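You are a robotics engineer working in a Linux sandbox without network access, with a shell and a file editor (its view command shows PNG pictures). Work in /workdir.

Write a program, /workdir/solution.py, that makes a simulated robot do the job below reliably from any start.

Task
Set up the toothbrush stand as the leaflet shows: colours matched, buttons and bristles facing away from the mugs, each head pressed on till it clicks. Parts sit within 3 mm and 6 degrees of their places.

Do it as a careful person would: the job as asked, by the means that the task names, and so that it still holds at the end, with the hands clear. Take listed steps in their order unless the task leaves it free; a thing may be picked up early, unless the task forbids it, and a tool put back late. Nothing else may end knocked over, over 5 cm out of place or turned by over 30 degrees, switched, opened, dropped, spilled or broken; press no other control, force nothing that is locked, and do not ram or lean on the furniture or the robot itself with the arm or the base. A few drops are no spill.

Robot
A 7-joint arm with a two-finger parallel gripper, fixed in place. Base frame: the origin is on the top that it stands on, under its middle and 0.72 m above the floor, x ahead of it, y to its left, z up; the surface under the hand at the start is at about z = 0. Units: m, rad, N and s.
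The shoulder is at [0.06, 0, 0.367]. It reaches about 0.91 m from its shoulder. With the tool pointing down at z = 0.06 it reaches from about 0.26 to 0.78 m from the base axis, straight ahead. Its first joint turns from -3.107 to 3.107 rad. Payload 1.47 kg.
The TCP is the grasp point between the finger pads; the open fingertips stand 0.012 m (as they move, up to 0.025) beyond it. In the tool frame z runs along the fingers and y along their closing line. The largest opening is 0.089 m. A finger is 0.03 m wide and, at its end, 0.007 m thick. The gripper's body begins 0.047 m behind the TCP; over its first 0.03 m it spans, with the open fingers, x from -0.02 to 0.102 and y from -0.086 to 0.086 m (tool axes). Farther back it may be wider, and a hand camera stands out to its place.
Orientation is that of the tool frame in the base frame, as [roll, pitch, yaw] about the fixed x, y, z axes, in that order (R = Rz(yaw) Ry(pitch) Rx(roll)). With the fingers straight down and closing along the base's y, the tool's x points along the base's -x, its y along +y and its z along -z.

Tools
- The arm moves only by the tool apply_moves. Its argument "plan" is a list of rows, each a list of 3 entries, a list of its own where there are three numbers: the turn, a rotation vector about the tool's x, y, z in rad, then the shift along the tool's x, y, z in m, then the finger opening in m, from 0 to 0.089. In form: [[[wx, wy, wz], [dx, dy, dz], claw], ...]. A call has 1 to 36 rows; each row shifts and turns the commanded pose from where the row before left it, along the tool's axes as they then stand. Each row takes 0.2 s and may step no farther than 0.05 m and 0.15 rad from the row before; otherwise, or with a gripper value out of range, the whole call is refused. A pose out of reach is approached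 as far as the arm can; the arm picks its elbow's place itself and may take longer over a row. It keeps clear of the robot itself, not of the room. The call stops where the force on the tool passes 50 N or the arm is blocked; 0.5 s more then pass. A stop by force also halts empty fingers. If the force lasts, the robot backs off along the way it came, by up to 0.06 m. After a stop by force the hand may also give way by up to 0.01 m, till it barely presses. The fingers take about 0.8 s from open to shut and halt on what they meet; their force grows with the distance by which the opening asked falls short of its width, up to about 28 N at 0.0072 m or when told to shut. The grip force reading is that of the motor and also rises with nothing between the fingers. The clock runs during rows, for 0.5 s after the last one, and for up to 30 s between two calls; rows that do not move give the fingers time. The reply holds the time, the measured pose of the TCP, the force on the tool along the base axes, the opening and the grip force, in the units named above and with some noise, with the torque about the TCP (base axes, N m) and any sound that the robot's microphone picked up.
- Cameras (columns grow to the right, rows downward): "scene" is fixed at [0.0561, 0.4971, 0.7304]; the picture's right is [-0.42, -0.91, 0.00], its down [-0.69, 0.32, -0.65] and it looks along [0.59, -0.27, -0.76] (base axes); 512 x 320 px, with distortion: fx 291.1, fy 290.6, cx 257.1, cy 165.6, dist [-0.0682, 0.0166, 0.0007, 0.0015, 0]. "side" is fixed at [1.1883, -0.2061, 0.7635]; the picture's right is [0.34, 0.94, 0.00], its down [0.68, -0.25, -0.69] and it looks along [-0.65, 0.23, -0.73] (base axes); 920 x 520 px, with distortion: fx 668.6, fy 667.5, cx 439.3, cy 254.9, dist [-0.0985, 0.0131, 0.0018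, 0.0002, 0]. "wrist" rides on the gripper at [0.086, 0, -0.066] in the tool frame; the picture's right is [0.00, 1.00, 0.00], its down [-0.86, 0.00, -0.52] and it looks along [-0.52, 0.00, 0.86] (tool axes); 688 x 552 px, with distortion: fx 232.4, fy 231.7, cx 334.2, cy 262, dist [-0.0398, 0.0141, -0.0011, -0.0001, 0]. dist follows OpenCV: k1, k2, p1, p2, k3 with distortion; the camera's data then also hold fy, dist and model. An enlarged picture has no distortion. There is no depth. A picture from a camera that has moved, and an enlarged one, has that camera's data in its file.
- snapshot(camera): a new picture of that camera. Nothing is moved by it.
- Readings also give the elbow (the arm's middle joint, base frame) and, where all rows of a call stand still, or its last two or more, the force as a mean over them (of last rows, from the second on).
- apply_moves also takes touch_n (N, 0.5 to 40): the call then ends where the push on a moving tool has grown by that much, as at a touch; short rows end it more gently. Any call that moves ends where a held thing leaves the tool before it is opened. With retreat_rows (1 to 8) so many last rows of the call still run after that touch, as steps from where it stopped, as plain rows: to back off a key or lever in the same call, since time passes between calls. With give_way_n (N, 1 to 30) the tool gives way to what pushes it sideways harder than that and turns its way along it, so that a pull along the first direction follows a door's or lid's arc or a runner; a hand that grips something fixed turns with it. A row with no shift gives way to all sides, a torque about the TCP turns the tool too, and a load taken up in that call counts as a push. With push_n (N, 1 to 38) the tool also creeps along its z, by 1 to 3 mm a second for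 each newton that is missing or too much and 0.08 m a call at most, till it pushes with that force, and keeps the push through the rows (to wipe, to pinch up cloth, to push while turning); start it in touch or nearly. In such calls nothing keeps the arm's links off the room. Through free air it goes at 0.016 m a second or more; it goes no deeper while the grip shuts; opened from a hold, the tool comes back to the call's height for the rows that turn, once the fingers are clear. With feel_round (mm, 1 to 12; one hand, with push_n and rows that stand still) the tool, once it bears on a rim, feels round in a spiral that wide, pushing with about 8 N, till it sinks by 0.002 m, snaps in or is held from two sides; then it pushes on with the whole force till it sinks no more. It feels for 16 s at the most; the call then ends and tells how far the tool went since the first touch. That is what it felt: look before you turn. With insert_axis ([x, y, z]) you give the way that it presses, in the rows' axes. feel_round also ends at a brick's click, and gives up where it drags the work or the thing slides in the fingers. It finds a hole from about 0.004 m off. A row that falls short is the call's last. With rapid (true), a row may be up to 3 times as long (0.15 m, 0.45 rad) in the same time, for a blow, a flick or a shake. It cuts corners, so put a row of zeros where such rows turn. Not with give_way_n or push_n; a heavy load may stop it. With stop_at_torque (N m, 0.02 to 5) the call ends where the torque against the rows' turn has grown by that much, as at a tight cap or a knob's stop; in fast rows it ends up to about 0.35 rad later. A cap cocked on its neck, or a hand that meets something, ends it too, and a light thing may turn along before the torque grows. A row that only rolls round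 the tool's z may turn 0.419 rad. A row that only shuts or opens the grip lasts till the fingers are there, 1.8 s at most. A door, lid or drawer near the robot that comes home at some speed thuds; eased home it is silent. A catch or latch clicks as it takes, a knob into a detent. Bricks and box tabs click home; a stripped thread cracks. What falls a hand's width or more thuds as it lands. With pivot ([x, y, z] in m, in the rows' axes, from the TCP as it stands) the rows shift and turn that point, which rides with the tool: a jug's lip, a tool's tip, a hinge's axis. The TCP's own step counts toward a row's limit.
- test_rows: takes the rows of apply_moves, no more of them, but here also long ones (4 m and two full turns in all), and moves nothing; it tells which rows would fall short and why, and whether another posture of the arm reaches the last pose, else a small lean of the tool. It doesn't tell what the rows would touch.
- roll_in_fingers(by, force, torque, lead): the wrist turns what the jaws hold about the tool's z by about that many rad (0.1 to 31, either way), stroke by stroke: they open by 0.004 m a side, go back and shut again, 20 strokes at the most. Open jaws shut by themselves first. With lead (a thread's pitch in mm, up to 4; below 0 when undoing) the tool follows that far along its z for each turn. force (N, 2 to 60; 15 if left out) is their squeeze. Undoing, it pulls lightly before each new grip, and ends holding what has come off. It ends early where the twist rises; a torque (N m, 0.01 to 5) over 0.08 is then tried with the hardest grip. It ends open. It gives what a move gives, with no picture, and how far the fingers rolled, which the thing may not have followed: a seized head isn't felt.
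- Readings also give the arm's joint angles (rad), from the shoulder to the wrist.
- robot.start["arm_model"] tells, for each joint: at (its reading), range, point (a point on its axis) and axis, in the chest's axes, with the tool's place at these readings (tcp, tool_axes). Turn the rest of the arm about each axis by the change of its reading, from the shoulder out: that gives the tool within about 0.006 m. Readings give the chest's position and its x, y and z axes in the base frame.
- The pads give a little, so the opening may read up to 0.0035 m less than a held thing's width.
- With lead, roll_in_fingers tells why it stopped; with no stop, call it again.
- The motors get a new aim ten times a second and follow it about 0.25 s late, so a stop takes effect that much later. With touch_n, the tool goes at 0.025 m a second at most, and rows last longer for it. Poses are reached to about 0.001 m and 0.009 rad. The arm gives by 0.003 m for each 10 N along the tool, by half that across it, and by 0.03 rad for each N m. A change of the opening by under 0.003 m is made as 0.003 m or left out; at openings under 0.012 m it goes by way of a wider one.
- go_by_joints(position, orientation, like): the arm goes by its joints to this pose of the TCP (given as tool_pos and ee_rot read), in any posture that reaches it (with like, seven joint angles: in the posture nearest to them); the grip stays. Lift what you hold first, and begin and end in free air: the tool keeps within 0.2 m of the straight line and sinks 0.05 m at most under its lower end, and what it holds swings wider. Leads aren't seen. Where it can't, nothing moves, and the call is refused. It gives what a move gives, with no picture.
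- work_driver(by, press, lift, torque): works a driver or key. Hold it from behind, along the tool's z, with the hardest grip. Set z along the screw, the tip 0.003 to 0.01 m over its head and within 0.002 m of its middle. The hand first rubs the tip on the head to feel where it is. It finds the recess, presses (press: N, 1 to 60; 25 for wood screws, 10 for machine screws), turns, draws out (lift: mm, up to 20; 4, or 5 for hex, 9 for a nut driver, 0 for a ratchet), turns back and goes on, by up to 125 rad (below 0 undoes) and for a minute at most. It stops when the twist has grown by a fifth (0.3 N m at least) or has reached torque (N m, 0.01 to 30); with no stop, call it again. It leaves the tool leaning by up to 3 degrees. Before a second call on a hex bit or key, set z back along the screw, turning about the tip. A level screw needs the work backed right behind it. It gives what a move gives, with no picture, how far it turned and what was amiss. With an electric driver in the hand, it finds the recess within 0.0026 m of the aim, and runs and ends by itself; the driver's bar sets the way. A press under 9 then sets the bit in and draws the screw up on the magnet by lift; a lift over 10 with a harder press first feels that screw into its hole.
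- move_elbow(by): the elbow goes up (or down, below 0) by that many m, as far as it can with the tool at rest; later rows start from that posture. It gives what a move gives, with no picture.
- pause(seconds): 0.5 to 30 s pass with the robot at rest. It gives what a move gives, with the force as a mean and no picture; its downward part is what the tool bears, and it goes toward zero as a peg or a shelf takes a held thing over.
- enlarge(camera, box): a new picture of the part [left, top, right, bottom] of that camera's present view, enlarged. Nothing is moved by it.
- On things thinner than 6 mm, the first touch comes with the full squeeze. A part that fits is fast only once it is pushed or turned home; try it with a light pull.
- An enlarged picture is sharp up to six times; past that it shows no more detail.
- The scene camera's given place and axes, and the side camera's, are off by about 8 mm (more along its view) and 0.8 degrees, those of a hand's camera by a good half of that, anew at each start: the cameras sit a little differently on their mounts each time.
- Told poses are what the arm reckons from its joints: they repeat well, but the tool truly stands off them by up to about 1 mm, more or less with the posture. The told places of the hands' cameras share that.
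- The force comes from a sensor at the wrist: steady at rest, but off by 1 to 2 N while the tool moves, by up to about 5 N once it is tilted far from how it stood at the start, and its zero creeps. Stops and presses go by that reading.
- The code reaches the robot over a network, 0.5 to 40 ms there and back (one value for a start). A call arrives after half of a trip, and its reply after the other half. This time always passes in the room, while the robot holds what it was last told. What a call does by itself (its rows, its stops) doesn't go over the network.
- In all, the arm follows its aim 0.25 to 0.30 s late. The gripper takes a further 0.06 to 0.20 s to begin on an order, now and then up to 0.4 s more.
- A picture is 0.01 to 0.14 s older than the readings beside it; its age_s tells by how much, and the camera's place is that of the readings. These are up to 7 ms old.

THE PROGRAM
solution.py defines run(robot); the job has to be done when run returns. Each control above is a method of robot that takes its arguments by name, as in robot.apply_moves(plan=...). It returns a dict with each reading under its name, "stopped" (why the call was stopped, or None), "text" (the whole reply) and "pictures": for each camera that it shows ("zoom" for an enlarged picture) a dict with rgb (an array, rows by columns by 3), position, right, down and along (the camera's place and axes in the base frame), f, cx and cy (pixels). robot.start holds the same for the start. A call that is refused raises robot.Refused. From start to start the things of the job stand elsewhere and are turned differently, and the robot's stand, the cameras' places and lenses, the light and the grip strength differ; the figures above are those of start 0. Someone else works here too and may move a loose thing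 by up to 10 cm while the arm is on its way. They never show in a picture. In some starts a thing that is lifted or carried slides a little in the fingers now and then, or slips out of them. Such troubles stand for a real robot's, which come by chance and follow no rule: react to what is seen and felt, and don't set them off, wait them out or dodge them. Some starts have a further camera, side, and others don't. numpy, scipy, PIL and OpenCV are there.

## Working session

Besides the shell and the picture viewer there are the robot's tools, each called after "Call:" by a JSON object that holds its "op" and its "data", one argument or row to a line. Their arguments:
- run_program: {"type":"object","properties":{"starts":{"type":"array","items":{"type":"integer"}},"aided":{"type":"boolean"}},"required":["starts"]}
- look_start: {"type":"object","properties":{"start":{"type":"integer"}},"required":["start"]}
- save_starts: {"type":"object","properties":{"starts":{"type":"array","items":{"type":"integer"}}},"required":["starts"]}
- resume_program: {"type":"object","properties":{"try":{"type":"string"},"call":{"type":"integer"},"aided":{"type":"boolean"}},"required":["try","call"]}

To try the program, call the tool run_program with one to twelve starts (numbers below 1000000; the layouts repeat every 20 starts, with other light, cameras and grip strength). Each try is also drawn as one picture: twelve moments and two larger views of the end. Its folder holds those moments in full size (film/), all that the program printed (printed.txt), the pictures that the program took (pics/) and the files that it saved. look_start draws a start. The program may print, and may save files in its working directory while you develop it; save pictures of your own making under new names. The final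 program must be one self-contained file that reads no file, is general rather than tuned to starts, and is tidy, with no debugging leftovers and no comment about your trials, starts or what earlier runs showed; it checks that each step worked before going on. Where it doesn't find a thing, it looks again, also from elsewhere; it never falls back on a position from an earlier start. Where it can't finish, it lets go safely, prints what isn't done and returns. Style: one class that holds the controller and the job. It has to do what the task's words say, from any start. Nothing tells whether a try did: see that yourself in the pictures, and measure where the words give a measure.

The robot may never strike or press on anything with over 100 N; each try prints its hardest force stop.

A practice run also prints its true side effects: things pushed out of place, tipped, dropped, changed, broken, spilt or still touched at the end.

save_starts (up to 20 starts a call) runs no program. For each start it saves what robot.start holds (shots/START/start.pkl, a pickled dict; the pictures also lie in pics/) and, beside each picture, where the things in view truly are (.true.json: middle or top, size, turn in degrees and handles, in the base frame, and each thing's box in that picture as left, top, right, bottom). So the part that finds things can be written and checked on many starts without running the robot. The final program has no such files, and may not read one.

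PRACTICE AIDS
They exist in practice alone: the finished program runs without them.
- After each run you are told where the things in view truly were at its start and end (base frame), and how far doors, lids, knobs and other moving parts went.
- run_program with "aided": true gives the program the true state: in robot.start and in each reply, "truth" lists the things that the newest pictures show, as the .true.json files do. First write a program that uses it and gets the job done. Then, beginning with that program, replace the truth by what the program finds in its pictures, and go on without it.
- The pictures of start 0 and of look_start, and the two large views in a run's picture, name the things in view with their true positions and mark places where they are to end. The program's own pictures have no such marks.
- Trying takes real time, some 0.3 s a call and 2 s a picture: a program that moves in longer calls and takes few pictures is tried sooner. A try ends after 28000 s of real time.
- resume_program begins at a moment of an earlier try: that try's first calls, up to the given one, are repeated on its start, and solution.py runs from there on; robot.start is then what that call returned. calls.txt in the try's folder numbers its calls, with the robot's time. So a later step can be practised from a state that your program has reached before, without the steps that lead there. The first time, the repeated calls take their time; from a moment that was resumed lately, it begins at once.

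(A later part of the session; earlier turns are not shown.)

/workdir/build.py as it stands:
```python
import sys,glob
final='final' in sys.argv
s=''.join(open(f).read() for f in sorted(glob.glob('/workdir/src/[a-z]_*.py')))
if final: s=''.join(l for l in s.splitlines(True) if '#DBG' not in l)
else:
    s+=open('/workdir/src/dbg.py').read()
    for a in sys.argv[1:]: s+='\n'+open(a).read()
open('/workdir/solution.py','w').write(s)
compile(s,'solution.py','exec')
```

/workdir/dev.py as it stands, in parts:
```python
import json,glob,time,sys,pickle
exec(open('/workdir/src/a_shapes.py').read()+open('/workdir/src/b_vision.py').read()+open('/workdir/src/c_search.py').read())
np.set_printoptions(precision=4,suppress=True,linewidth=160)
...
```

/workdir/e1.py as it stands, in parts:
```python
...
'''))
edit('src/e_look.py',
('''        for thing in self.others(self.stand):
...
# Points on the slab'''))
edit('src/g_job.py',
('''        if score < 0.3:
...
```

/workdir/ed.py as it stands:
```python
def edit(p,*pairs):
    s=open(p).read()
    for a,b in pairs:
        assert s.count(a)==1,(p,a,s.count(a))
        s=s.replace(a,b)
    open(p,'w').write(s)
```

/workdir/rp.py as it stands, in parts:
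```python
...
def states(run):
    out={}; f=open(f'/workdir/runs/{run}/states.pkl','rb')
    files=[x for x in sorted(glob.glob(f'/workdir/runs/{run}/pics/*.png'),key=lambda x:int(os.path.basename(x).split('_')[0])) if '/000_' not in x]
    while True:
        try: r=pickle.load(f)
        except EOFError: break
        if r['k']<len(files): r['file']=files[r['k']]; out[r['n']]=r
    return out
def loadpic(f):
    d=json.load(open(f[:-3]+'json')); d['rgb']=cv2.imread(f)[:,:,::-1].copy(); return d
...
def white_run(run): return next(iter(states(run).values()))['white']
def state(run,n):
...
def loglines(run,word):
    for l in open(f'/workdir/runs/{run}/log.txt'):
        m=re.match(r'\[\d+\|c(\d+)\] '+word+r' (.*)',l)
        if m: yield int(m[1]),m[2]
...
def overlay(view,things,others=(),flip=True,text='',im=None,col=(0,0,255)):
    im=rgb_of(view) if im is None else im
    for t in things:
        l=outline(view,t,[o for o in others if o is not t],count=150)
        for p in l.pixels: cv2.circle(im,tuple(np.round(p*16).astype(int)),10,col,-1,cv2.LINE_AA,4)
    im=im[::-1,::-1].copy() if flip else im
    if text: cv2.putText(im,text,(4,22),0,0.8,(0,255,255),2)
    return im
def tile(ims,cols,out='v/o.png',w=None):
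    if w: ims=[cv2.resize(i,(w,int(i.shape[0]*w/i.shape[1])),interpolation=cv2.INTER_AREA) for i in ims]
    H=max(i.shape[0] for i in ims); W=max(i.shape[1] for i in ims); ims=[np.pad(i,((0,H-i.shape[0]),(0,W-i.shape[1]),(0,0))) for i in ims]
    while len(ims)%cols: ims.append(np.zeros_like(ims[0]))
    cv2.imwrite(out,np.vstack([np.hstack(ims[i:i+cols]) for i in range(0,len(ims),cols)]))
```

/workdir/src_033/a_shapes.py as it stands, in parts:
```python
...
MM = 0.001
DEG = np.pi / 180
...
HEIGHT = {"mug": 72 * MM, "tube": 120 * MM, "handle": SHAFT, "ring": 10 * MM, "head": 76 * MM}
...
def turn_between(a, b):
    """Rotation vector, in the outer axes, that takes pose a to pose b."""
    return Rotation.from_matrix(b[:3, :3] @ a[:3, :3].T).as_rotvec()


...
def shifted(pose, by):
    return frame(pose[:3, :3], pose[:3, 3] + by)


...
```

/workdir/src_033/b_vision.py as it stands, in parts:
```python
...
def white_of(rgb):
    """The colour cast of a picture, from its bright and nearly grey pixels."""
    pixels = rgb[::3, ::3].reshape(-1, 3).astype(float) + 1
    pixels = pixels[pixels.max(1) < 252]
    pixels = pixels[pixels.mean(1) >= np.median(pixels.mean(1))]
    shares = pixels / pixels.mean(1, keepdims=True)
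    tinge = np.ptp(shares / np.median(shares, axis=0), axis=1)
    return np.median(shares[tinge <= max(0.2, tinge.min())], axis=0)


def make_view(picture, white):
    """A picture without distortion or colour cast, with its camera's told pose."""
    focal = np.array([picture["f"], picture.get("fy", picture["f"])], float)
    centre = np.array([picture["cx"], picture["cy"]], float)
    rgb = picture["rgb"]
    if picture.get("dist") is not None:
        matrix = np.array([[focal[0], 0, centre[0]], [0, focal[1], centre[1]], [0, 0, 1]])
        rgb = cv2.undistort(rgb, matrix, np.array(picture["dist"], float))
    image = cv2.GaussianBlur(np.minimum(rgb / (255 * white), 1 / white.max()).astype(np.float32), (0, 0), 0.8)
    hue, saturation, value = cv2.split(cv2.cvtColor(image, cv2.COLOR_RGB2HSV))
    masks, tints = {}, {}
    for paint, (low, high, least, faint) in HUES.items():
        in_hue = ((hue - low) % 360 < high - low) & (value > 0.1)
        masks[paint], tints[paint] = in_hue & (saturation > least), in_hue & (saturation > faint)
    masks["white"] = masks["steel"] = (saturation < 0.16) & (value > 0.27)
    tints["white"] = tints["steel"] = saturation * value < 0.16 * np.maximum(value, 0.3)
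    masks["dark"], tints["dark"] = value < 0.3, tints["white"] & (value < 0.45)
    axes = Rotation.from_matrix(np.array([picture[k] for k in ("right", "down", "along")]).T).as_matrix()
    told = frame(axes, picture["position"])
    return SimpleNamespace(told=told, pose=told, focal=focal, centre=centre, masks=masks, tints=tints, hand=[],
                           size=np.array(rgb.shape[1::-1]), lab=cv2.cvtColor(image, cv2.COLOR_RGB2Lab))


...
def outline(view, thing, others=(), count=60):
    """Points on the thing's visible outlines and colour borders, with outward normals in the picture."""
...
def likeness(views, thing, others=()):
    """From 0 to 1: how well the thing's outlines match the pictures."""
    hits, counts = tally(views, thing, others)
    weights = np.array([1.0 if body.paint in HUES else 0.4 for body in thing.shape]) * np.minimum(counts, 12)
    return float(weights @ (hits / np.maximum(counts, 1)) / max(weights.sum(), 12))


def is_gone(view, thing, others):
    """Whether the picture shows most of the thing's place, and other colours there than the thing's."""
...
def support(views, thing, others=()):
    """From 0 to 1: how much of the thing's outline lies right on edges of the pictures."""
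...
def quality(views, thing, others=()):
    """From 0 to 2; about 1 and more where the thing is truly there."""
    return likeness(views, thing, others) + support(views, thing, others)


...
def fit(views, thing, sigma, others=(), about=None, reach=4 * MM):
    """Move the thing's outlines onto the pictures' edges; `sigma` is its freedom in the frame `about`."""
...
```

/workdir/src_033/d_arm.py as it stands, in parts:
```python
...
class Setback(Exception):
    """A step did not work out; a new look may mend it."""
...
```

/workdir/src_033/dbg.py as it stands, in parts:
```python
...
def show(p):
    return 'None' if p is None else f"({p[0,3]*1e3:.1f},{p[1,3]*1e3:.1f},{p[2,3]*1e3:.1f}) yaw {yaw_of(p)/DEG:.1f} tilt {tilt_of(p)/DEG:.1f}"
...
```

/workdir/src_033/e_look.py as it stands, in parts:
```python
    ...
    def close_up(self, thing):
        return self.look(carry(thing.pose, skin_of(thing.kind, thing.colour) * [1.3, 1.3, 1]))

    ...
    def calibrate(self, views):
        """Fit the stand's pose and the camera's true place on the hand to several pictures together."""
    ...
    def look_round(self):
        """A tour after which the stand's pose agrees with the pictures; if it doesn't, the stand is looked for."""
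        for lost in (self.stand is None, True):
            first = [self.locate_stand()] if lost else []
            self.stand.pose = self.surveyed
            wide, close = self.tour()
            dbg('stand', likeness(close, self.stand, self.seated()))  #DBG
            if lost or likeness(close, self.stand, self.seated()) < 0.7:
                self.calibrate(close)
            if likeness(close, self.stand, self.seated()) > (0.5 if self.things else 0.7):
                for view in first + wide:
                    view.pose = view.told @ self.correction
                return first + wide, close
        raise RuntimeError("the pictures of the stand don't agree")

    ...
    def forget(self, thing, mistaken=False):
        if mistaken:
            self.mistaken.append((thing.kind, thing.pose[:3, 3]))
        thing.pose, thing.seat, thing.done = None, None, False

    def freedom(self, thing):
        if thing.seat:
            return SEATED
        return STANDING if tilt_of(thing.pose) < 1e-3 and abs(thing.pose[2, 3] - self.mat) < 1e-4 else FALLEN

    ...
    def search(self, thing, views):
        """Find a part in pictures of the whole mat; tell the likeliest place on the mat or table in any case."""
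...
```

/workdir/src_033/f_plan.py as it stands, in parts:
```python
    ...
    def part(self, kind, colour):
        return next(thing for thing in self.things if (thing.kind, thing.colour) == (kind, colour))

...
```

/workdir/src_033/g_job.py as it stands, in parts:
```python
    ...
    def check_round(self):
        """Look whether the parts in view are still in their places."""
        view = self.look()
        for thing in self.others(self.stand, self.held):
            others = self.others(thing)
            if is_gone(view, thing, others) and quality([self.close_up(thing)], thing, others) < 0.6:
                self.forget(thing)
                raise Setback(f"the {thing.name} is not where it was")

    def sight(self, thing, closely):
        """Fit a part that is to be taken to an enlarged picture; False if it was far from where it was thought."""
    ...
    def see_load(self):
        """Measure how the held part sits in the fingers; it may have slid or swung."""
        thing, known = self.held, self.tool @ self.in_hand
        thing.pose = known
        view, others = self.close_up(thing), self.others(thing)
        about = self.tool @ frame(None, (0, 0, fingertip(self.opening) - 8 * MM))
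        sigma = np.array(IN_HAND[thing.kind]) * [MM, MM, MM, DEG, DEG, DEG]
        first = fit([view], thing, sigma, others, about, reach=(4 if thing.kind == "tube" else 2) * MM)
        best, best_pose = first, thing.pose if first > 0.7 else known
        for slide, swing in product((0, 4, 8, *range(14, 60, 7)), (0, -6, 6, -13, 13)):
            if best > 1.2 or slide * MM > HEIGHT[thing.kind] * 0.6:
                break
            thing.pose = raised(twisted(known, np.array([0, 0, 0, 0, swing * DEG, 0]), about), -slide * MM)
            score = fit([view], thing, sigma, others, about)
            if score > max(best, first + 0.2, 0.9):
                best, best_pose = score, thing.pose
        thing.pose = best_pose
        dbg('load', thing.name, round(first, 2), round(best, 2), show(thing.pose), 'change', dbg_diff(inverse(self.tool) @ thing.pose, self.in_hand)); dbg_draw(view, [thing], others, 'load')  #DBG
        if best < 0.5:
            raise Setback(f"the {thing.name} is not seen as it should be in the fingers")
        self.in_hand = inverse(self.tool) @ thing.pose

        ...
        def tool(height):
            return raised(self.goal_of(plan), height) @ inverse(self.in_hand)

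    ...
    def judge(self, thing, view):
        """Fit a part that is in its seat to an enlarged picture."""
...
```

```bash
cd /workdir && python - <<'E'
from ed import edit
edit('src/e_look.py',("                self.calibrate(close)\n","                self.calibrate(close + wide)\n"))
edit('src/g_job.py',("""            others = self.others(thing)
            if is_gone(view, thing, others) and quality([self.close_up(thing)], thing, others) < 0.6:
                self.forget(thing)
                raise Setback(f"the {thing.name} is not where it was")
""","""            if is_gone(view, thing, self.others(thing)) and not self.is_there(thing):
                self.forget(thing)
                raise Setback(f"the {thing.name} is not where it was")

    def is_there(self, thing):
        \"\"\"Whether an enlarged picture shows a part in its place or within a few millimetres of it.\"\"\"
        views, trial, others = [self.close_up(thing)], SimpleNamespace(**vars(thing)), self.others(thing)
        return quality(views, thing, others) > 0.6 or fit(views, trial, self.freedom(thing), others) > 0.85
"""))
E
grep -n "def new_thing" -A8 src/a_shapes.py; grep -n "self.white" src/*.py; sed -n 80,135p src/d_arm.py; cat rp.py
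```

```text
257:def new_thing(kind, colour, pose=None):
258-    return SimpleNamespace(kind=kind, colour=colour, pose=pose, shape=shape_of(kind, colour),
259-                           name=f"{colour} {kind}" if colour in COLOURS else kind, seat=None,
260-                           done=False, clicked=False, tries=0, failed=[])
261-
262-
263-def tipped(thing, tilt):
264-    """The part's pose after it is swung about its middle to this tilt."""
265-    hinge, half = np.cross(thing.pose[:3, 2], UP) + [1e-9, 0, 0], UP * HEIGHT[thing.kind] / 2
src/d_arm.py:121:        self.white = white_of(start["pictures"]["wrist"]["rgb"])
src/d_arm.py:122:        self.lens = make_view(start["pictures"]["wrist"], self.white)
src/e_look.py:14:        view = make_view(picture, self.white)
        # A shallow grip keeps off the stand's plate, and one that is rolled round the axis reaches farther.
        stances += [(*stances[0][:3], 6 * MM, roll, 1 + 3 * abs(roll)) for roll in (-0.4, 0, 0.4)]
    if thing.kind in ("mug", "head"):
        stances.append((length, length / 2, np.pi / 2, 5 * MM, 0, 2))
    for (width, height, heading, depth, roll, cost), side, lean in product(stances, (0, np.pi),
                                                                           np.arange(-1.1, 0.81, 0.1)):
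        corner = (np.clip(30 * MM * lean, -11 * MM, 11 * MM), 0, fingertip(width))
        tool = frame(pointing(along + heading + side, lean), -UP * depth) @ frame(None, np.negative(corner))
        tool = frame(turn(thing.pose[:3, 2] * roll), carry(thing.pose, UP * height)) @ tool
        pads = hand_shape(round(opened(width) if roll else width, 3))[:2]
        grasp = inverse(thing.pose) @ raised(tool, max(0, floor + 1.5 * MM - lowest(pads, tool)))
        if pads_only(thing, grasp, width):
            found.append((cost + lean ** 4 + tilt_of(grasp @ np.diag([1, -1, -1, 1])) ** 2 / 2, grasp, width))
    return found


def rolling_strokes(thing, way):
    """Tool poses with the ends of the shut fingers on a lying part, before and after they roll it along `way`."""
    found = []
    for (width, height), side, lean in product(np.array(LYING_GRIPS[thing.kind]) * MM, (0, np.pi),
                                               np.arange(-0.6, 0.61, 0.1)):
        axes = pointing(np.arctan2(way[1], way[0]) + side, lean)
        face = axes[:, 0] * np.sign(axes[:, 0] @ way) * ROLL
        tool = frame(axes, carry(thing.pose, UP * height) - axes[:, 2] * (width / 2 + fingertip(0)) - face / 2)
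        found.append((4 * lean ** 2 + abs(height / HEIGHT[thing.kind] - 0.4), tool, shifted(tool, face + way * ROLL)))
    return found


class ToothbrushStand:
    """The controller of the arm and its camera, and the job."""

    def __init__(self, robot):
        start, model = robot.start, robot.start["arm_model"]
        self.robot = robot
        self.read(start)
        self.grip = OPEN
        chest = frame(np.array(start["chest axes"]).T, start["chest position"])
        self.rest, self.limits = np.array(model["at"]), np.array(model["range"])
        self.pivots, self.axes = carry(chest, model["point"]), np.array(model["axis"]) @ chest[:3, :3].T
        self.axes /= np.linalg.norm(self.axes, axis=1, keepdims=True)
        self.rest_tool = chest @ frame(Rotation.from_matrix(np.array(model["tool_axes"]).T).as_matrix(), model["tcp"])
        self.white = white_of(start["pictures"]["wrist"]["rgb"])
        self.lens = make_view(start["pictures"]["wrist"], self.white)
        self.mount = inverse(self.tool) @ self.lens.told
        self.correction = np.eye(4)
        self.mat = 8 * MM
        self.stand, self.surveyed, self.things = None, None, []
        self.clutter = self.floor = np.empty((0, 3))
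        self.held, self.in_hand = None, None
        self.unloaded, self.mistaken = self.force, []
        self.doubtful = self.just_looked = False

    # Moving

    def read(self, reply):
        self.reply = reply
import json,glob,time,sys,pickle,os,re,functools
_src=''.join(open(f).read()+'\n' for f in sorted(glob.glob('/workdir/src/[a-z]_*.py')))
exec(compile(_src,'src','exec'))
np.set_printoptions(precision=4,suppress=True,linewidth=170)
QUIET=[True]
def dbg(*a):
    if not QUIET[0]: print(*a)
def dbg2(*a):
    if QUIET[0] is None: print('  .',*a)
def dbg_draw(*a,**k): pass
def dbg_view(*a): pass
def dbg_reply(*a): pass
def dbg_diff(a,b): return f"d{((a[:3,3]-b[:3,3])*1e3).round(1).tolist()} r{(turn_between(b,a)/DEG).round(1).tolist()}"
def dbg_grasp(g): return f"lean {-np.arcsin(g[2,0]):.1f} heading {(np.arctan2(g[1,1],g[0,1])/DEG-90)%360:.0f}"
def show(p): return 'None' if p is None else f"({p[0,3]*1e3:.1f},{p[1,3]*1e3:.1f},{p[2,3]*1e3:.1f}) yaw {yaw_of(p)/DEG:.1f} tilt {tilt_of(p)/DEG:.1f}"
@functools.lru_cache(None)
def states(run):
    out={}; f=open(f'/workdir/runs/{run}/states.pkl','rb')
    files=[x for x in sorted(glob.glob(f'/workdir/runs/{run}/pics/*.png'),key=lambda x:int(os.path.basename(x).split('_')[0])) if '/000_' not in x]
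    while True:
        try: r=pickle.load(f)
        except EOFError: break
        if r['k']<len(files): r['file']=files[r['k']]; out[r['n']]=r
    return out
def loadpic(f):
    d=json.load(open(f[:-3]+'json')); d['rgb']=cv2.imread(f)[:,:,::-1].copy(); return d
@functools.lru_cache(None)
def white_run(run): return next(iter(states(run).values()))['white']
def state(run,n):
    r=states(run)[n]; j=ToothbrushStand.__new__(ToothbrushStand)
    j.tool,j.mount,j.correction,j.white,j.opening,j.in_hand=r['tool'],r['mount'],r['cor'],white_run(run),r['opening'],r['in_hand']
    j.mat=8*MM; j.grip=0; j.reply={'gripper_force':28,'stopped':None}; j.clutter=np.empty((0,3))
    j.stand=new_thing('stand',COLOURS,r['stand']); j.things=[]
    for k,c,p,s,d in r['things']:
        t=new_thing(k,c,p); t.seat,t.done=s,d; j.things.append(t)
    j.surveyed=r['stand']; j.mistaken=[]; j.floor=np.empty((0,3)); j.held=None if r['held'] is None else j.things[r['held']]
    v=make_view(loadpic(r['file']),j.white); v.pose=v.told@j.correction; v.n=n
    v.hand=[SimpleNamespace(pose=j.tool,shape=hand_shape(round(j.opening,3)))]
    j.look=lambda at=None: v
    return j,v
def loglines(run,word):
    for l in open(f'/workdir/runs/{run}/log.txt'):
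        m=re.match(r'\[\d+\|c(\d+)\] '+word+r' (.*)',l)
        if m: yield int(m[1]),m[2]
def rgb_of(view): return (cv2.cvtColor(view.lab,cv2.COLOR_Lab2BGR)*255).clip(0,255).astype(np.uint8)
def overlay(view,things,others=(),flip=True,text='',im=None,col=(0,0,255)):
    im=rgb_of(view) if im is None else im
    for t in things:
        l=outline(view,t,[o for o in others if o is not t],count=150)
        for p in l.pixels: cv2.circle(im,tuple(np.round(p*16).astype(int)),10,col,-1,cv2.LINE_AA,4)
    im=im[::-1,::-1].copy() if flip else im
    if text: cv2.putText(im,text,(4,22),0,0.8,(0,255,255),2)
    return im
def tile(ims,cols,out='v/o.png',w=None):
    if w: ims=[cv2.resize(i,(w,int(i.shape[0]*w/i.shape[1])),interpolation=cv2.INTER_AREA) for i in ims]
    H=max(i.shape[0] for i in ims); W=max(i.shape[1] for i in ims); ims=[np.pad(i,((0,H-i.shape[0]),(0,W-i.shape[1]),(0,0))) for i in ims]
    while len(ims)%cols: ims.append(np.zeros_like(ims[0]))
    cv2.imwrite(out,np.vstack([np.hstack(ims[i:i+cols]) for i in range(0,len(ims),cols)]))
```

```bash
cd /workdir && python - <<'E'
import glob,numpy as np
from PIL import Image
R=[]
for d in sorted(glob.glob('runs/0[23]*_start*')):
    try: a=np.asarray(Image.open(d+'/pics/000_wrist.png').convert('RGB')).astype(float)
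    except Exception: continue
    g=a.mean(2); R.append((np.percentile(g,90),np.percentile(g,50),np.percentile(g,99),d[5:]))
for r in sorted(R): print('%.0f %.0f %.0f %s'%r,end=' | ')
E
```

```text
127 94 152 028_start615 | 147 103 156 033_start816 | 147 114 162 033_start807 | 151 95 168 028_start600 | 152 109 162 033_start803 | 152 109 162 034_start803 | 159 115 170 033_start819 | 160 116 193 028_start607 | 160 116 183 028_start617 | 162 131 182 025_start511 | 163 119 174 025_start510 | 165 129 182 025_start508 | 166 122 186 032_start709 | 167 129 189 028_start610 | 168 137 181 025_start501 | 169 134 185 033_start817 | 169 134 185 034_start817 | 170 124 189 032_start716 | 172 130 193 033_start812 | 175 128 184 028_start604 | 176 129 185 025_start503 | 177 114 207 025_start509 | 177 143 205 033_start800 | 179 139 207 032_start713 | 179 145 196 028_start618 | 180 142 198 032_start714 | 183 148 196 025_start507 | 184 145 199 032_start701 | 185 147 202 025_start513 | 188 151 200 028_start619 | 189 148 204 025_start506 | 190 152 223 028_start616 | 191 140 203 033_start802 | 191 144 206 033_start815 | 191 156 205 033_start804 | 192 145 205 032_start703 | 194 141 234 032_start711 | 197 150 212 032_start706 | 197 146 210 032_start708 | 198 152 210 032_start712 | 200 140 211 025_start500 | 203 152 230 032_start705 | 205 150 218 028_start602 | 215 168 230 028_start612 | 215 181 238 032_start718 | 216 167 233 028_start614 | 218 161 241 025_start505 | 218 175 234 033_start818 | 226 167 239 025_start515 | 
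```

```bash
cd /workdir && cp -r src src_035pre && python - <<'E'
from ed import edit
edit('src/b_vision.py',('''    """The colour cast of a picture, from its bright and nearly grey pixels."""
    pixels = rgb[::3, ::3].reshape(-1, 3).astype(float) + 1
''','''    """The colour cast of a picture, from its bright and nearly grey pixels; scaled down if the picture is dim."""
    pixels = rgb[::3, ::3].reshape(-1, 3).astype(float) + 1
    exposure = np.clip(np.percentile(pixels.mean(1), 90) / 190, 0.5, 1)
'''),("    return np.median(shares[tinge <= max(0.2, tinge.min())], axis=0)","    return exposure * np.median(shares[tinge <= max(0.2, tinge.min())], axis=0)"),
("1 / white.max()).astype","1 / max(1, *white)).astype"))
E
nproc; cat > t49.py <<'E'
from rp import *
import collections
run=sys.argv[1]
w0=white_run(run); w1=white_of(loadpic(f'runs/{run}/pics/000_wrist.png')['rgb'])
out=collections.defaultdict(list)
for word in ('sight','load','placed'):
    for n,l in loglines(run,word):
        if n not in states(run): continue
        pos=np.array(re.search(r'\(([^)]*)\)',l)[1].split(','),float)*MM
        name=l.split(' ')[0] if l.split(' ')[0] in('head','tube') else ' '.join(l.split(' ')[:2])
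        row=[]
        for w in (w0,w1):
            j,v=state(run,n); v2=make_view(loadpic(states(run)[n]['file']),w); v2.pose=v.pose; v2.hand=v.hand
            j.look=lambda at=None: v2; j.close_up=lambda t: v2
            c=[t for t in j.things if t.name==name and t.pose is not None]
            if not c: break
            t=j.held if word=='load' else min(c,key=lambda t:np.linalg.norm(t.pose[:3,3]-pos))
            try:
                if word=='load': j.see_load()
                elif word=='sight': j.sight(t,np.linalg.norm(j.tool[:3,3]-t.pose[:3,3])<HEIGHT[t.kind]+0.012)
                else: j.judge(t,v2)
            except Setback: pass
            row.append((quality([v2],t,j.others(t)) if t.pose is not None else 0,t.pose))
        if len(row)==2:
            both=row[0][1] is not None and row[1][1] is not None
            out[word,t.kind].append((row[0][0],row[1][0],np.linalg.norm(row[0][1][:3,3]-row[1][1][:3,3])*1e3 if both else -1,np.linalg.norm(turn_between(row[0][1],row[1][1]))/DEG if both else -1))
s=f'{run} level {(w1/w0).mean():.2f}\n'
for k,v in sorted(out.items()):
    v=np.array(v); s+=f'   {k[0]:6} {k[1]:6} n={len(v):2} mean {v[:,0].mean():.2f}->{v[:,1].mean():.2f} min {v[:,0].min():.2f}->{v[:,1].min():.2f} shift max {v[:,2].max():.1f} mm {v[:,3].max():.1f} deg\n'
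print(s,flush=True)
E
for r in 028_start615 028_start600 034_start803 034_start817; do OMP_NUM_THREADS=1 timeout 500 python t49.py $r > v/t49_$r.txt 2>&1 & done; wait; cat v/t49_*.txt
```

```text
2
028_start600 level 0.80
   load   handle n=12 mean 1.51->1.52 min 1.35->1.35 shift max 0.3 mm 0.1 deg
   load   head   n=16 mean 1.27->1.30 min 1.10->1.12 shift max 0.1 mm 0.1 deg
   load   mug    n=12 mean 1.69->1.69 min 1.57->1.60 shift max 0.1 mm 0.2 deg
   load   ring   n=12 mean 1.48->1.51 min 1.34->1.35 shift max 0.2 mm 0.3 deg
   load   tube   n= 3 mean 0.87->0.77 min 0.80->0.76 shift max 1.8 mm 1.4 deg
   placed handle n= 4 mean 1.67->1.69 min 1.64->1.66 shift max 0.2 mm 0.1 deg
   placed head   n= 8 mean 1.48->1.50 min 1.16->1.16 shift max 0.4 mm 0.2 deg
   placed mug    n= 4 mean 1.71->1.73 min 1.62->1.67 shift max 0.1 mm 0.1 deg
   placed ring   n= 4 mean 1.68->1.69 min 1.64->1.64 shift max 0.1 mm 0.1 deg
   placed tube   n= 1 mean 1.17->1.14 min 1.17->1.14 shift max 0.1 mm 0.1 deg
   sight  handle n= 8 mean 1.53->1.56 min 1.41->1.44 shift max 0.0 mm 0.1 deg
   sight  head   n= 8 mean 1.44->1.50 min 1.02->1.18 shift max 0.1 mm 0.1 deg
   sight  mug    n= 8 mean 1.65->1.66 min 1.46->1.47 shift max 0.6 mm 0.0 deg
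   sight  ring   n= 8 mean 1.78->1.79 min 1.67->1.68 shift max 0.0 mm 0.0 deg
   sight  tube   n= 2 mean 1.55->1.47 min 1.47->1.37 shift max 0.0 mm 0.0 deg

028_start615 level 0.68
   load   handle n=12 mean 1.60->1.63 min 1.39->1.46 shift max 0.1 mm 0.9 deg
   load   head   n=18 mean 1.32->1.40 min 1.16->1.26 shift max 0.2 mm 0.1 deg
   load   mug    n=13 mean 1.71->1.72 min 1.51->1.56 shift max 0.0 mm 0.1 deg
   load   ring   n=12 mean 1.55->1.59 min 1.32->1.35 shift max 0.1 mm 0.2 deg
   load   tube   n= 3 mean 0.97->0.85 min 0.88->0.80 shift max 4.1 mm 2.4 deg
   placed handle n= 4 mean 1.70->1.71 min 1.67->1.68 shift max 0.0 mm 0.0 deg
   placed head   n= 9 mean 1.46->1.47 min 1.16->1.13 shift max 2.8 mm 0.8 deg
   placed mug    n= 4 mean 1.71->1.78 min 1.59->1.69 shift max 0.0 mm 0.0 deg
   placed ring   n= 4 mean 1.60->1.60 min 1.42->1.43 shift max 0.1 mm 0.0 deg
   placed tube   n= 1 mean 1.36->1.32 min 1.36->1.32 shift max 0.0 mm 0.0 deg
   sight  handle n= 8 mean 1.60->1.64 min 1.53->1.58 shift max 0.0 mm 0.0 deg
   sight  head   n= 9 mean 1.46->1.58 min 1.22->1.45 shift max 0.1 mm 0.0 deg
   sight  mug    n=10 mean 1.74->1.76 min 1.67->1.67 shift max 0.1 mm 0.0 deg
   sight  ring   n= 8 mean 1.73->1.76 min 1.51->1.63 shift max 0.0 mm 0.0 deg
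   sight  tube   n= 2 mean 1.59->1.43 min 1.58->1.38 shift max 0.2 mm 0.7 deg

034_start803 level 0.80
   load   handle n=12 mean 1.54->1.56 min 1.34->1.41 shift max 0.1 mm 0.1 deg
   load   head   n=20 mean 0.93->1.03 min 0.22->0.36 shift max 3.6 mm 6.1 deg
   load   mug    n=12 mean 1.63->1.65 min 1.33->1.38 shift max 0.1 mm 0.3 deg
   load   ring   n=14 mean 1.52->1.58 min 1.28->1.29 shift max 0.9 mm 1.1 deg
   load   tube   n= 3 mean 0.97->0.99 min 0.97->0.95 shift max 2.4 mm 1.5 deg
   placed handle n= 4 mean 1.67->1.67 min 1.63->1.62 shift max 0.0 mm 0.0 deg
   placed head   n=11 mean 1.43->1.44 min 1.13->1.13 shift max 3.8 mm 0.9 deg
   placed mug    n= 4 mean 1.63->1.67 min 1.41->1.48 shift max 0.1 mm 0.1 deg
   placed ring   n= 4 mean 1.63->1.63 min 1.53->1.53 shift max 0.1 mm 0.1 deg
   placed tube   n= 1 mean 1.33->1.29 min 1.33->1.29 shift max 0.1 mm 0.0 deg
   sight  handle n= 8 mean 1.44->1.49 min 1.29->1.31 shift max 0.1 mm 0.1 deg
   sight  head   n=11 mean 1.20->1.28 min 0.48->0.58 shift max 0.1 mm 0.2 deg
   sight  mug    n= 8 mean 1.39->1.44 min 1.01->1.13 shift max 2.4 mm 0.0 deg
   sight  ring   n= 8 mean 1.66->1.67 min 1.38->1.40 shift max 0.2 mm 0.0 deg
   sight  tube   n= 2 mean 1.51->1.50 min 1.40->1.44 shift max 0.0 mm 0.0 deg

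034_start817 level 0.89
   load   handle n=12 mean 1.51->1.52 min 1.34->1.36 shift max 0.2 mm 0.1 deg
   load   head   n=16 mean 1.14->1.17 min 0.74->0.81 shift max 0.7 mm 0.3 deg
   load   mug    n=12 mean 1.64->1.65 min 1.21->1.22 shift max 0.2 mm 0.2 deg
   load   ring   n=13 mean 1.30->1.32 min 0.00->0.00 shift max 0.1 mm 0.2 deg
   load   tube   n= 3 mean 0.92->0.86 min 0.88->0.73 shift max 0.8 mm 0.9 deg
   placed handle n= 4 mean 1.65->1.65 min 1.60->1.61 shift max 0.1 mm 0.0 deg
   placed head   n=10 mean 1.43->1.43 min 1.13->1.13 shift max 3.8 mm 1.5 deg
   placed mug    n= 4 mean 1.68->1.70 min 1.42->1.44 shift max 0.1 mm 0.1 deg
   placed ring   n= 4 mean 1.61->1.62 min 1.52->1.54 shift max 0.1 mm 0.2 deg
   placed tube   n= 1 mean 1.23->1.16 min 1.23->1.16 shift max 0.5 mm 0.1 deg
   sight  handle n= 8 mean 1.50->1.51 min 1.34->1.33 shift max 0.0 mm 0.2 deg
   sight  head   n=10 mean 1.27->1.31 min 0.57->0.62 shift max 0.0 mm 0.1 deg
   sight  mug    n= 8 mean 1.74->1.74 min 1.55->1.55 shift max 0.0 mm 0.0 deg
   sight  ring   n=10 mean 1.70->1.71 min 1.37->1.40 shift max 0.0 mm 0.0 deg
   sight  tube   n= 2 mean 1.49->1.48 min 1.37->1.36 shift max 0.0 mm 0.0 deg
```

```bash
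cd /workdir && cp src_035pre/b_vision.py src/b_vision.py && grep -n -B8 -A10 "SETBACK" runs/034_start817/log.txt | cut -c1-220; cat runs/034_start817/printed.txt | tail -20; ls runs/034_start817 | head -30
```

```text
365-[519|c280]   > 7  [0.6652, -0.0501, 0.0828] F [1.2, -0.5, -1.1] w 0.0352 0.1 q [-0.1, 0.9, 0.1, 1.3, -0.3, 1.1, -0.6] 
366-[519|c281] sight green ring 1.65 (666.9,-51.0,8.0) yaw 0.0 tilt 0.0 d[1.5, -0.2, -0.0] r[-0.0, -0.0, 0.0]
367-[520|c282]   > 2  [0.6675, -0.0499, 0.0827] F [1.3, -0.4, -1.1] w 0.0352 0.0 q [-0.0, 1.0, 0.1, 1.3, -0.3, 1.1, -0.6] 
368-[523|c283]   > 13 {'touch_n': 5} [0.6676, -0.0502, 0.0374] F [1.2, -0.5, -1.1] w 0.0352 0.1 q [-0.0, 1.1, 0.1, 1.3, -0.3, 1.1, -0.6] 
369-[523|c284] sight green ring 1.38 (667.5,-50.3,8.0) yaw 0.0 tilt 0.0 d[0.7, 0.6, -0.0] r[-0.0, -0.0, 0.0]
370-[525|c285]   > 3  [0.6677, -0.0502, 0.0374] F [1.3, -0.5, -1.0] w 0.0192 27.7 q [-0.0, 1.1, 0.1, 1.3, -0.3, 1.1, -0.6] 
371-[526|c286]   > 5  [0.6678, -0.0503, 0.0598] F [1.2, -0.5, -1.1] w 0.0192 28.4 q [-0.0, 1.0, 0.1, 1.3, -0.3, 1.1, -0.6] 
372-[526|c287] load green ring 0.0 0.0 (667.6,-50.4,30.4) yaw 0.0 tilt 0.0 change d[0.0, 0.0, -0.0] r[-0.0, 0.0, -0.0]
373:[526|c287] SETBACK the green ring is not seen as it should be in the fingers
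374-[531|c288]   > 19  [0.6679, -0.0497, 0.1287] F [1.1, -0.5, -1.3] w 0.0192 28.4 q [-0.1, 0.9, 0.1, 1.3, -0.3, 1.2, -0.7] 
375-[534|c289]   > 12  [0.6494, 0.0796, 0.098] F [1.3, -0.4, -1.2] w 0.0192 27.5 q [0.1, 0.9, 0.1, 1.4, -0.4, 1.1, -0.6] 
376-[542|c290]   > 127 {'touch_n': 4} [0.6504, 0.0805, 0.0368] F [0.9, -0.4, 0.2] w 0.0192 27.7 q [0.1, 1.0, 0.1, 1.4, -0.4, 1.0, -0.6] stopped in row 34: TOUCH
377-[543|c291]   > 3  [0.6502, 0.0805, 0.0367] F [1.2, -0.3, -0.7] w 0.0281 0.0 q [0.1, 1.0, 0.1, 1.4, -0.4, 1.0, -0.6] 
378-[546|c292]   > 12  [0.6489, 0.0802, 0.1366] F [1.3, -0.3, -1.2] w 0.0281 0.0 q [0.1, 0.8, 0.1, 1.4, -0.3, 1.2, -0.7] 
379-[553|c293]   > 29  [0.5343, -0.1163, 0.2609] F [0.1, -0.1, -0.4] w 0.0887 0.0 q [0.0, 0.1, -0.3, 2.1, 0.0, 0.9, 1.3] 
380-[557|c296]   > 16  [0.7393, -0.1182, 0.2877] F [0.2, 0.3, -0.3] w 0.0887 0.0 q [-0.0, 0.6, -0.1, 1.4, -0.1, 0.9, 0.6] 
381-[561|c298]   > 16  [0.537, -0.0369, 0.2595] F [-0.7, 0.4, 0.2] w 0.0887 0.1 q [-0.0, -0.1, -0.0, 2.5, -0.0, 0.3, 0.0] 
382-[565|c301]   > 14  [0.632, 0.0567, 0.2606] F [0.6, -0.3, -0.9] w 0.0887 0.1 q [0.1, 0.5, 0.0, 1.5, -0.1, 1.2, -0.6] 
383-[568|c304]   > 13  [0.5415, 0.0281, 0.2594] F [-0.4, -0.2, -0.4] w 0.0887 0.0 q [-0.1, 0.1, 0.2, 2.1, 0.1, 0.9, -1.7] 
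the green ring is not seen as it should be in the fingers
The stand is set up.
calls.txt
d023.jpg
d026.jpg
d030.jpg
d032.jpg
d034.jpg
d035.jpg
d041.jpg
d045.jpg
d048.jpg
d051.jpg
d053.jpg
d055.jpg
d056.jpg
d062.jpg
d066.jpg
d069.jpg
d072.jpg
d074.jpg
d076.jpg
d077.jpg
d083.jpg
d087.jpg
d090.jpg
d093.jpg
d095.jpg
d097.jpg
d098.jpg
d104.jpg
d108.jpg
```

```bash
cd /workdir && cat > t50.py <<'E'
from rp import *
ims=[]
for n in (281,284,287):
    j,v=state('034_start817',n); t=j.part('ring','green')
    if j.held: t.pose=j.tool@j.in_hand
    raw=loadpic(states('034_start817')[n]['file'])['rgb'][::-1,::-1,::-1].copy()
    ims+=[raw,overlay(v,[t],j.others(t),text=str(n))]
    l=outline(v,t,j.others(t)); print(n,len(l.pixels),likeness([v],t,j.others(t)),support([v],t,j.others(t)),v.size)
tile(ims[0::2]+ims[1::2],3,'v/o.png',560)
E
python t50.py
```

```text
281 21 0.8571428571428571 0.10403557433053466 [688 548]
284 19 1.0 0.22453844782414514 [688 548]
287 1 0.0 0.0 [688 548]
```

View /workdir/v/o.png

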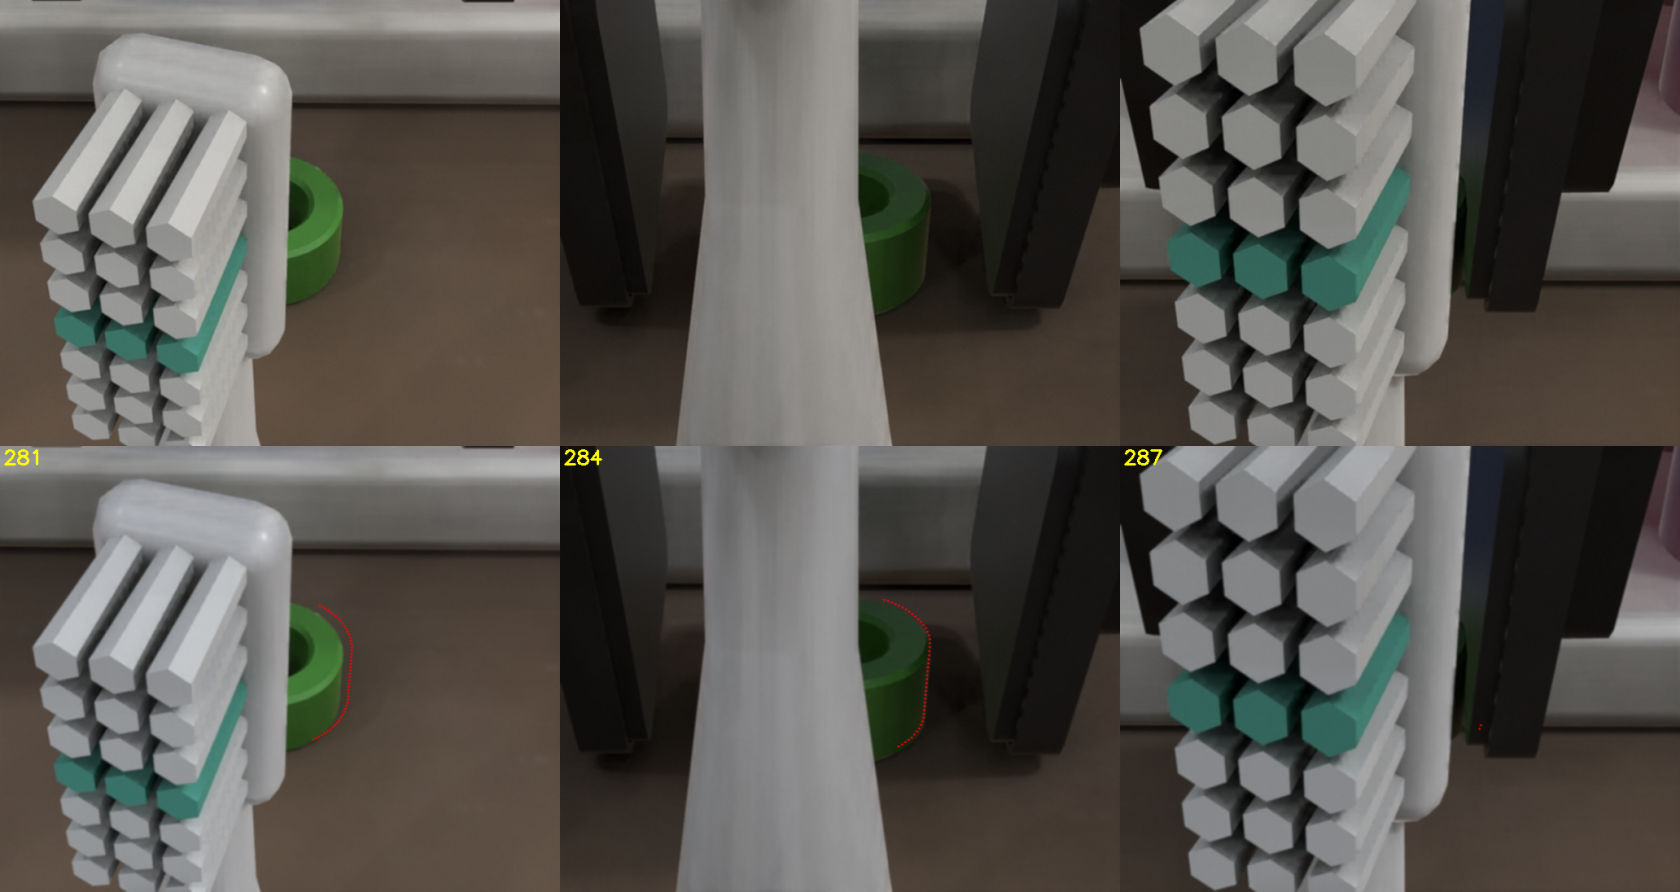

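```bash
cd /workdir && python - <<'E'
from ed import edit
edit('src/g_job.py',('''        """Measure how the held part sits in the fingers; it may have slid or swung."""
        thing, known = self.held, self.tool @ self.in_hand
        thing.pose = known
        view, others = self.close_up(thing), self.others(thing)
''','''        """Measure how the held part sits in the fingers, unless another hides it; it may have slid or swung."""
        thing, known = self.held, self.tool @ self.in_hand
        thing.pose = known
        view, others = self.close_up(thing), self.others(thing)
        if len(outline(view, thing, others).pixels) < 0.25 * len(outline(view, thing).pixels):
            return
'''))
E
cat > t51.py <<'E'
from rp import *
for run in sys.argv[1:]:
    R=[]
    for n,l in loglines(run,'load'):
        if n not in states(run): continue
        j,v=state(run,n); t=j.held; t.pose=j.tool@j.in_hand
        R.append((round(len(outline(v,t,j.others(t)).pixels)/max(1,len(outline(v,t).pixels)),2),n,' '.join(l.split(' ')[:4])))
    print(run,sorted(R)[:3],flush=True)
E
(python t51.py 034_start817 032_start701 032_start703 032_start705 032_start706 032_start708 032_start709 > v/a.txt &) ; python t51.py 034_start803 032_start711 032_start712 032_start713 032_start714 032_start716 032_start718; sleep 3; cat v/a.txt
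```

```text
034_start803 [(0.65, 230, 'green ring 1.52 1.52'), (0.73, 96, 'green mug 1.7 1.7'), (0.74, 227, 'green ring 1.46 1.46')]
032_start711 [(0.56, 267, 'green ring 1.69 1.69'), (0.69, 264, 'green ring 1.53 1.53'), (0.7, 35, 'blue mug 1.62 1.62')]
032_start712 [(0.68, 249, 'pink ring 1.57 1.57'), (0.68, 270, 'yellow ring 1.7 1.7'), (0.69, 228, 'green ring 1.69 1.69')]
032_start713 [(0.67, 224, 'yellow ring 1.51 1.51'), (0.68, 227, 'yellow ring 1.59 1.59'), (0.71, 245, 'pink ring 1.46 1.46')]
032_start714 [(0.66, 272, 'green ring 1.66 1.66'), (0.67, 229, 'blue ring 1.67 1.67'), (0.72, 78, 'green mug 1.75 1.75')]
032_start716 [(0.43, 289, 'pink ring 1.58 1.58'), (0.49, 292, 'pink ring 1.5 1.5'), (0.69, 96, 'green mug 1.69 1.69')]
032_start718 [(0.56, 147, 'green mug 1.63 1.63'), (0.7, 273, 'blue ring 1.53 1.53'), (0.78, 276, 'blue ring 1.67 1.67')]
034_start817 [(0.03, 287, 'green ring 0.0 0.0'), (0.72, 32, 'blue mug 1.71 1.71'), (0.72, 323, 'green ring 1.44 1.44')]
032_start701 [(0.65, 229, 'blue ring 1.61 1.61'), (0.7, 293, 'yellow ring 1.7 1.7'), (0.74, 226, 'blue ring 1.35 1.35')]
032_start703 [(0.59, 228, 'green ring 1.5 1.5'), (0.71, 225, 'green ring 1.44 1.44'), (0.74, 77, 'yellow mug 1.66 1.66')]
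032_start705 [(0.79, 97, 'green mug 1.6 1.6'), (0.79, 245, 'blue ring 1.69 1.69'), (0.82, 266, 'yellow ring 1.71 1.71')]
032_start706 [(0.72, 98, 'green mug 1.67 1.67'), (0.73, 249, 'yellow ring 1.63 1.63'), (0.77, 228, 'pink ring 1.36 1.36')]
032_start708 [(0.64, 248, 'pink ring 1.5 1.5'), (0.72, 270, 'yellow ring 1.61 1.61'), (0.78, 119, 'green mug 1.62 1.62')]
032_start709 [(0.67, 247, 'pink ring 1.64 1.64'), (0.73, 225, 'blue ring 1.54 1.54'), (0.74, 250, 'pink ring 1.64 1.64')]
```

```bash
cd /workdir && sed -i 's/print(white_run.*//' t44.py && cat >> t44.py <<'E'
    j.close_up=lambda t:z
    print('there',j.is_there(t),show(t.pose))
    p=t.pose
    for d in ((5,0),(0,5),(-5,0),(15,0),(0,20),(30,30),(-25,0)):
        t.pose=shifted(p,np.array([*d,0])*MM); tr=SimpleNamespace(**vars(t))
        print(d,is_gone(w,t,o),round(quality([z],t,o),2),round(fit([z],tr,j.freedom(t),o),2),j.is_there(t))
E
timeout 500 python t44.py | cut -c1-170
```

```text
[0.9708 1.0045 1.0235]
stand 0.18046874999999998
cal [ 4.71 -1.66  1.53] [-0.56  0.06  0.12] (326.9,-410.5,26.0) yaw 89.9 tilt 0.0 0.9936891233766234
search blue mug None 1.78 (194.7,-703.1,8.0) yaw -0.0 tilt 0.0
search pink mug None 1.52 (224.1,-605.4,8.0) yaw 0.0 tilt 0.0
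search green mug None 1.9 (338.2,-717.0,8.0) yaw 0.0 tilt 0.0
search yellow mug None 1.85 (311.3,-627.3,8.0) yaw -0.0 tilt 0.0
search blue handle None 1.62 (224.4,-170.0,8.0) yaw 94.7 tilt 0.0
search pink handle None 1.28 (224.1,-89.7,8.0) yaw 107.2 tilt 0.0
search green handle None 1.65 (309.8,-170.7,8.0) yaw 104.4 tilt 0.0
search yellow handle None 1.42 (310.2,-91.6,8.0) yaw 72.4 tilt 0.0
search blue ring None 2.02 (419.3,-267.3,8.0) yaw -0.0 tilt 0.0
search pink ring None 1.53 (382.3,-447.2,8.0) yaw -0.0 tilt 0.0
search green ring None 2.0 (486.3,-405.3,8.0) yaw 0.0 tilt 0.0
search yellow ring None 1.89 (498.5,-283.5,8.0) yaw 0.0 tilt 0.0
search tube None 1.61 (494.7,-212.8,8.0) yaw -3.4 tilt 0.0
search head None 1.64 (439.4,-510.5,8.0) yaw 75.0 tilt 0.0
search head None 1.53 (439.4,-630.7,8.0) yaw 77.7 tilt 0.0
search head None 1.5 (439.5,-570.4,8.0) yaw 105.7 tilt 0.0
search head None 1.18 (439.2,-690.7,8.0) yaw 117.6 tilt 0.0
gone False q 1.2391491617211785 (309.8,-170.7,8.0) yaw 104.4 tilt 0.0
there True (309.8,-170.7,8.0) yaw 104.4 tilt 0.0
(5, 0) False 0.17 1.6 True
(0, 5) False 0.25 1.6 True
(-5, 0) False 0.16 1.6 True
(15, 0) False 0.08 0.33 False
(0, 20) True 0.03 0.16 False
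(30, 30) True 0.01 0.01 False
(-25, 0) True 0.03 0.08 False
```

```bash
cd /workdir && python build.py final && python chk.py && cp solution.py final_035.py && cp -r src src_035 && diff final_033.py solution.py
```

```text
lines 1856 long [] False False trailing []
1106c1106
<                 self.calibrate(close)
---
>                 self.calibrate(close + wide)
1465,1466c1465
<             others = self.others(thing)
<             if is_gone(view, thing, others) and quality([self.close_up(thing)], thing, others) < 0.6:
---
>             if is_gone(view, thing, self.others(thing)) and not self.is_there(thing):
1469a1469,1473
>     def is_there(self, thing):
>         """Whether an enlarged picture shows a part in its place or within a few millimetres of it."""
>         views, trial, others = [self.close_up(thing)], SimpleNamespace(**vars(thing)), self.others(thing)
>         return quality(views, thing, others) > 0.6 or fit(views, trial, self.freedom(thing), others) > 0.85
> 
1548c1552
<         """Measure how the held part sits in the fingers; it may have slid or swung."""
---
>         """Measure how the held part sits in the fingers, unless another hides it; it may have slid or swung."""
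1551a1556,1557
>         if len(outline(view, thing, others).pixels) < 0.25 * len(outline(view, thing).pixels):
>             return
```

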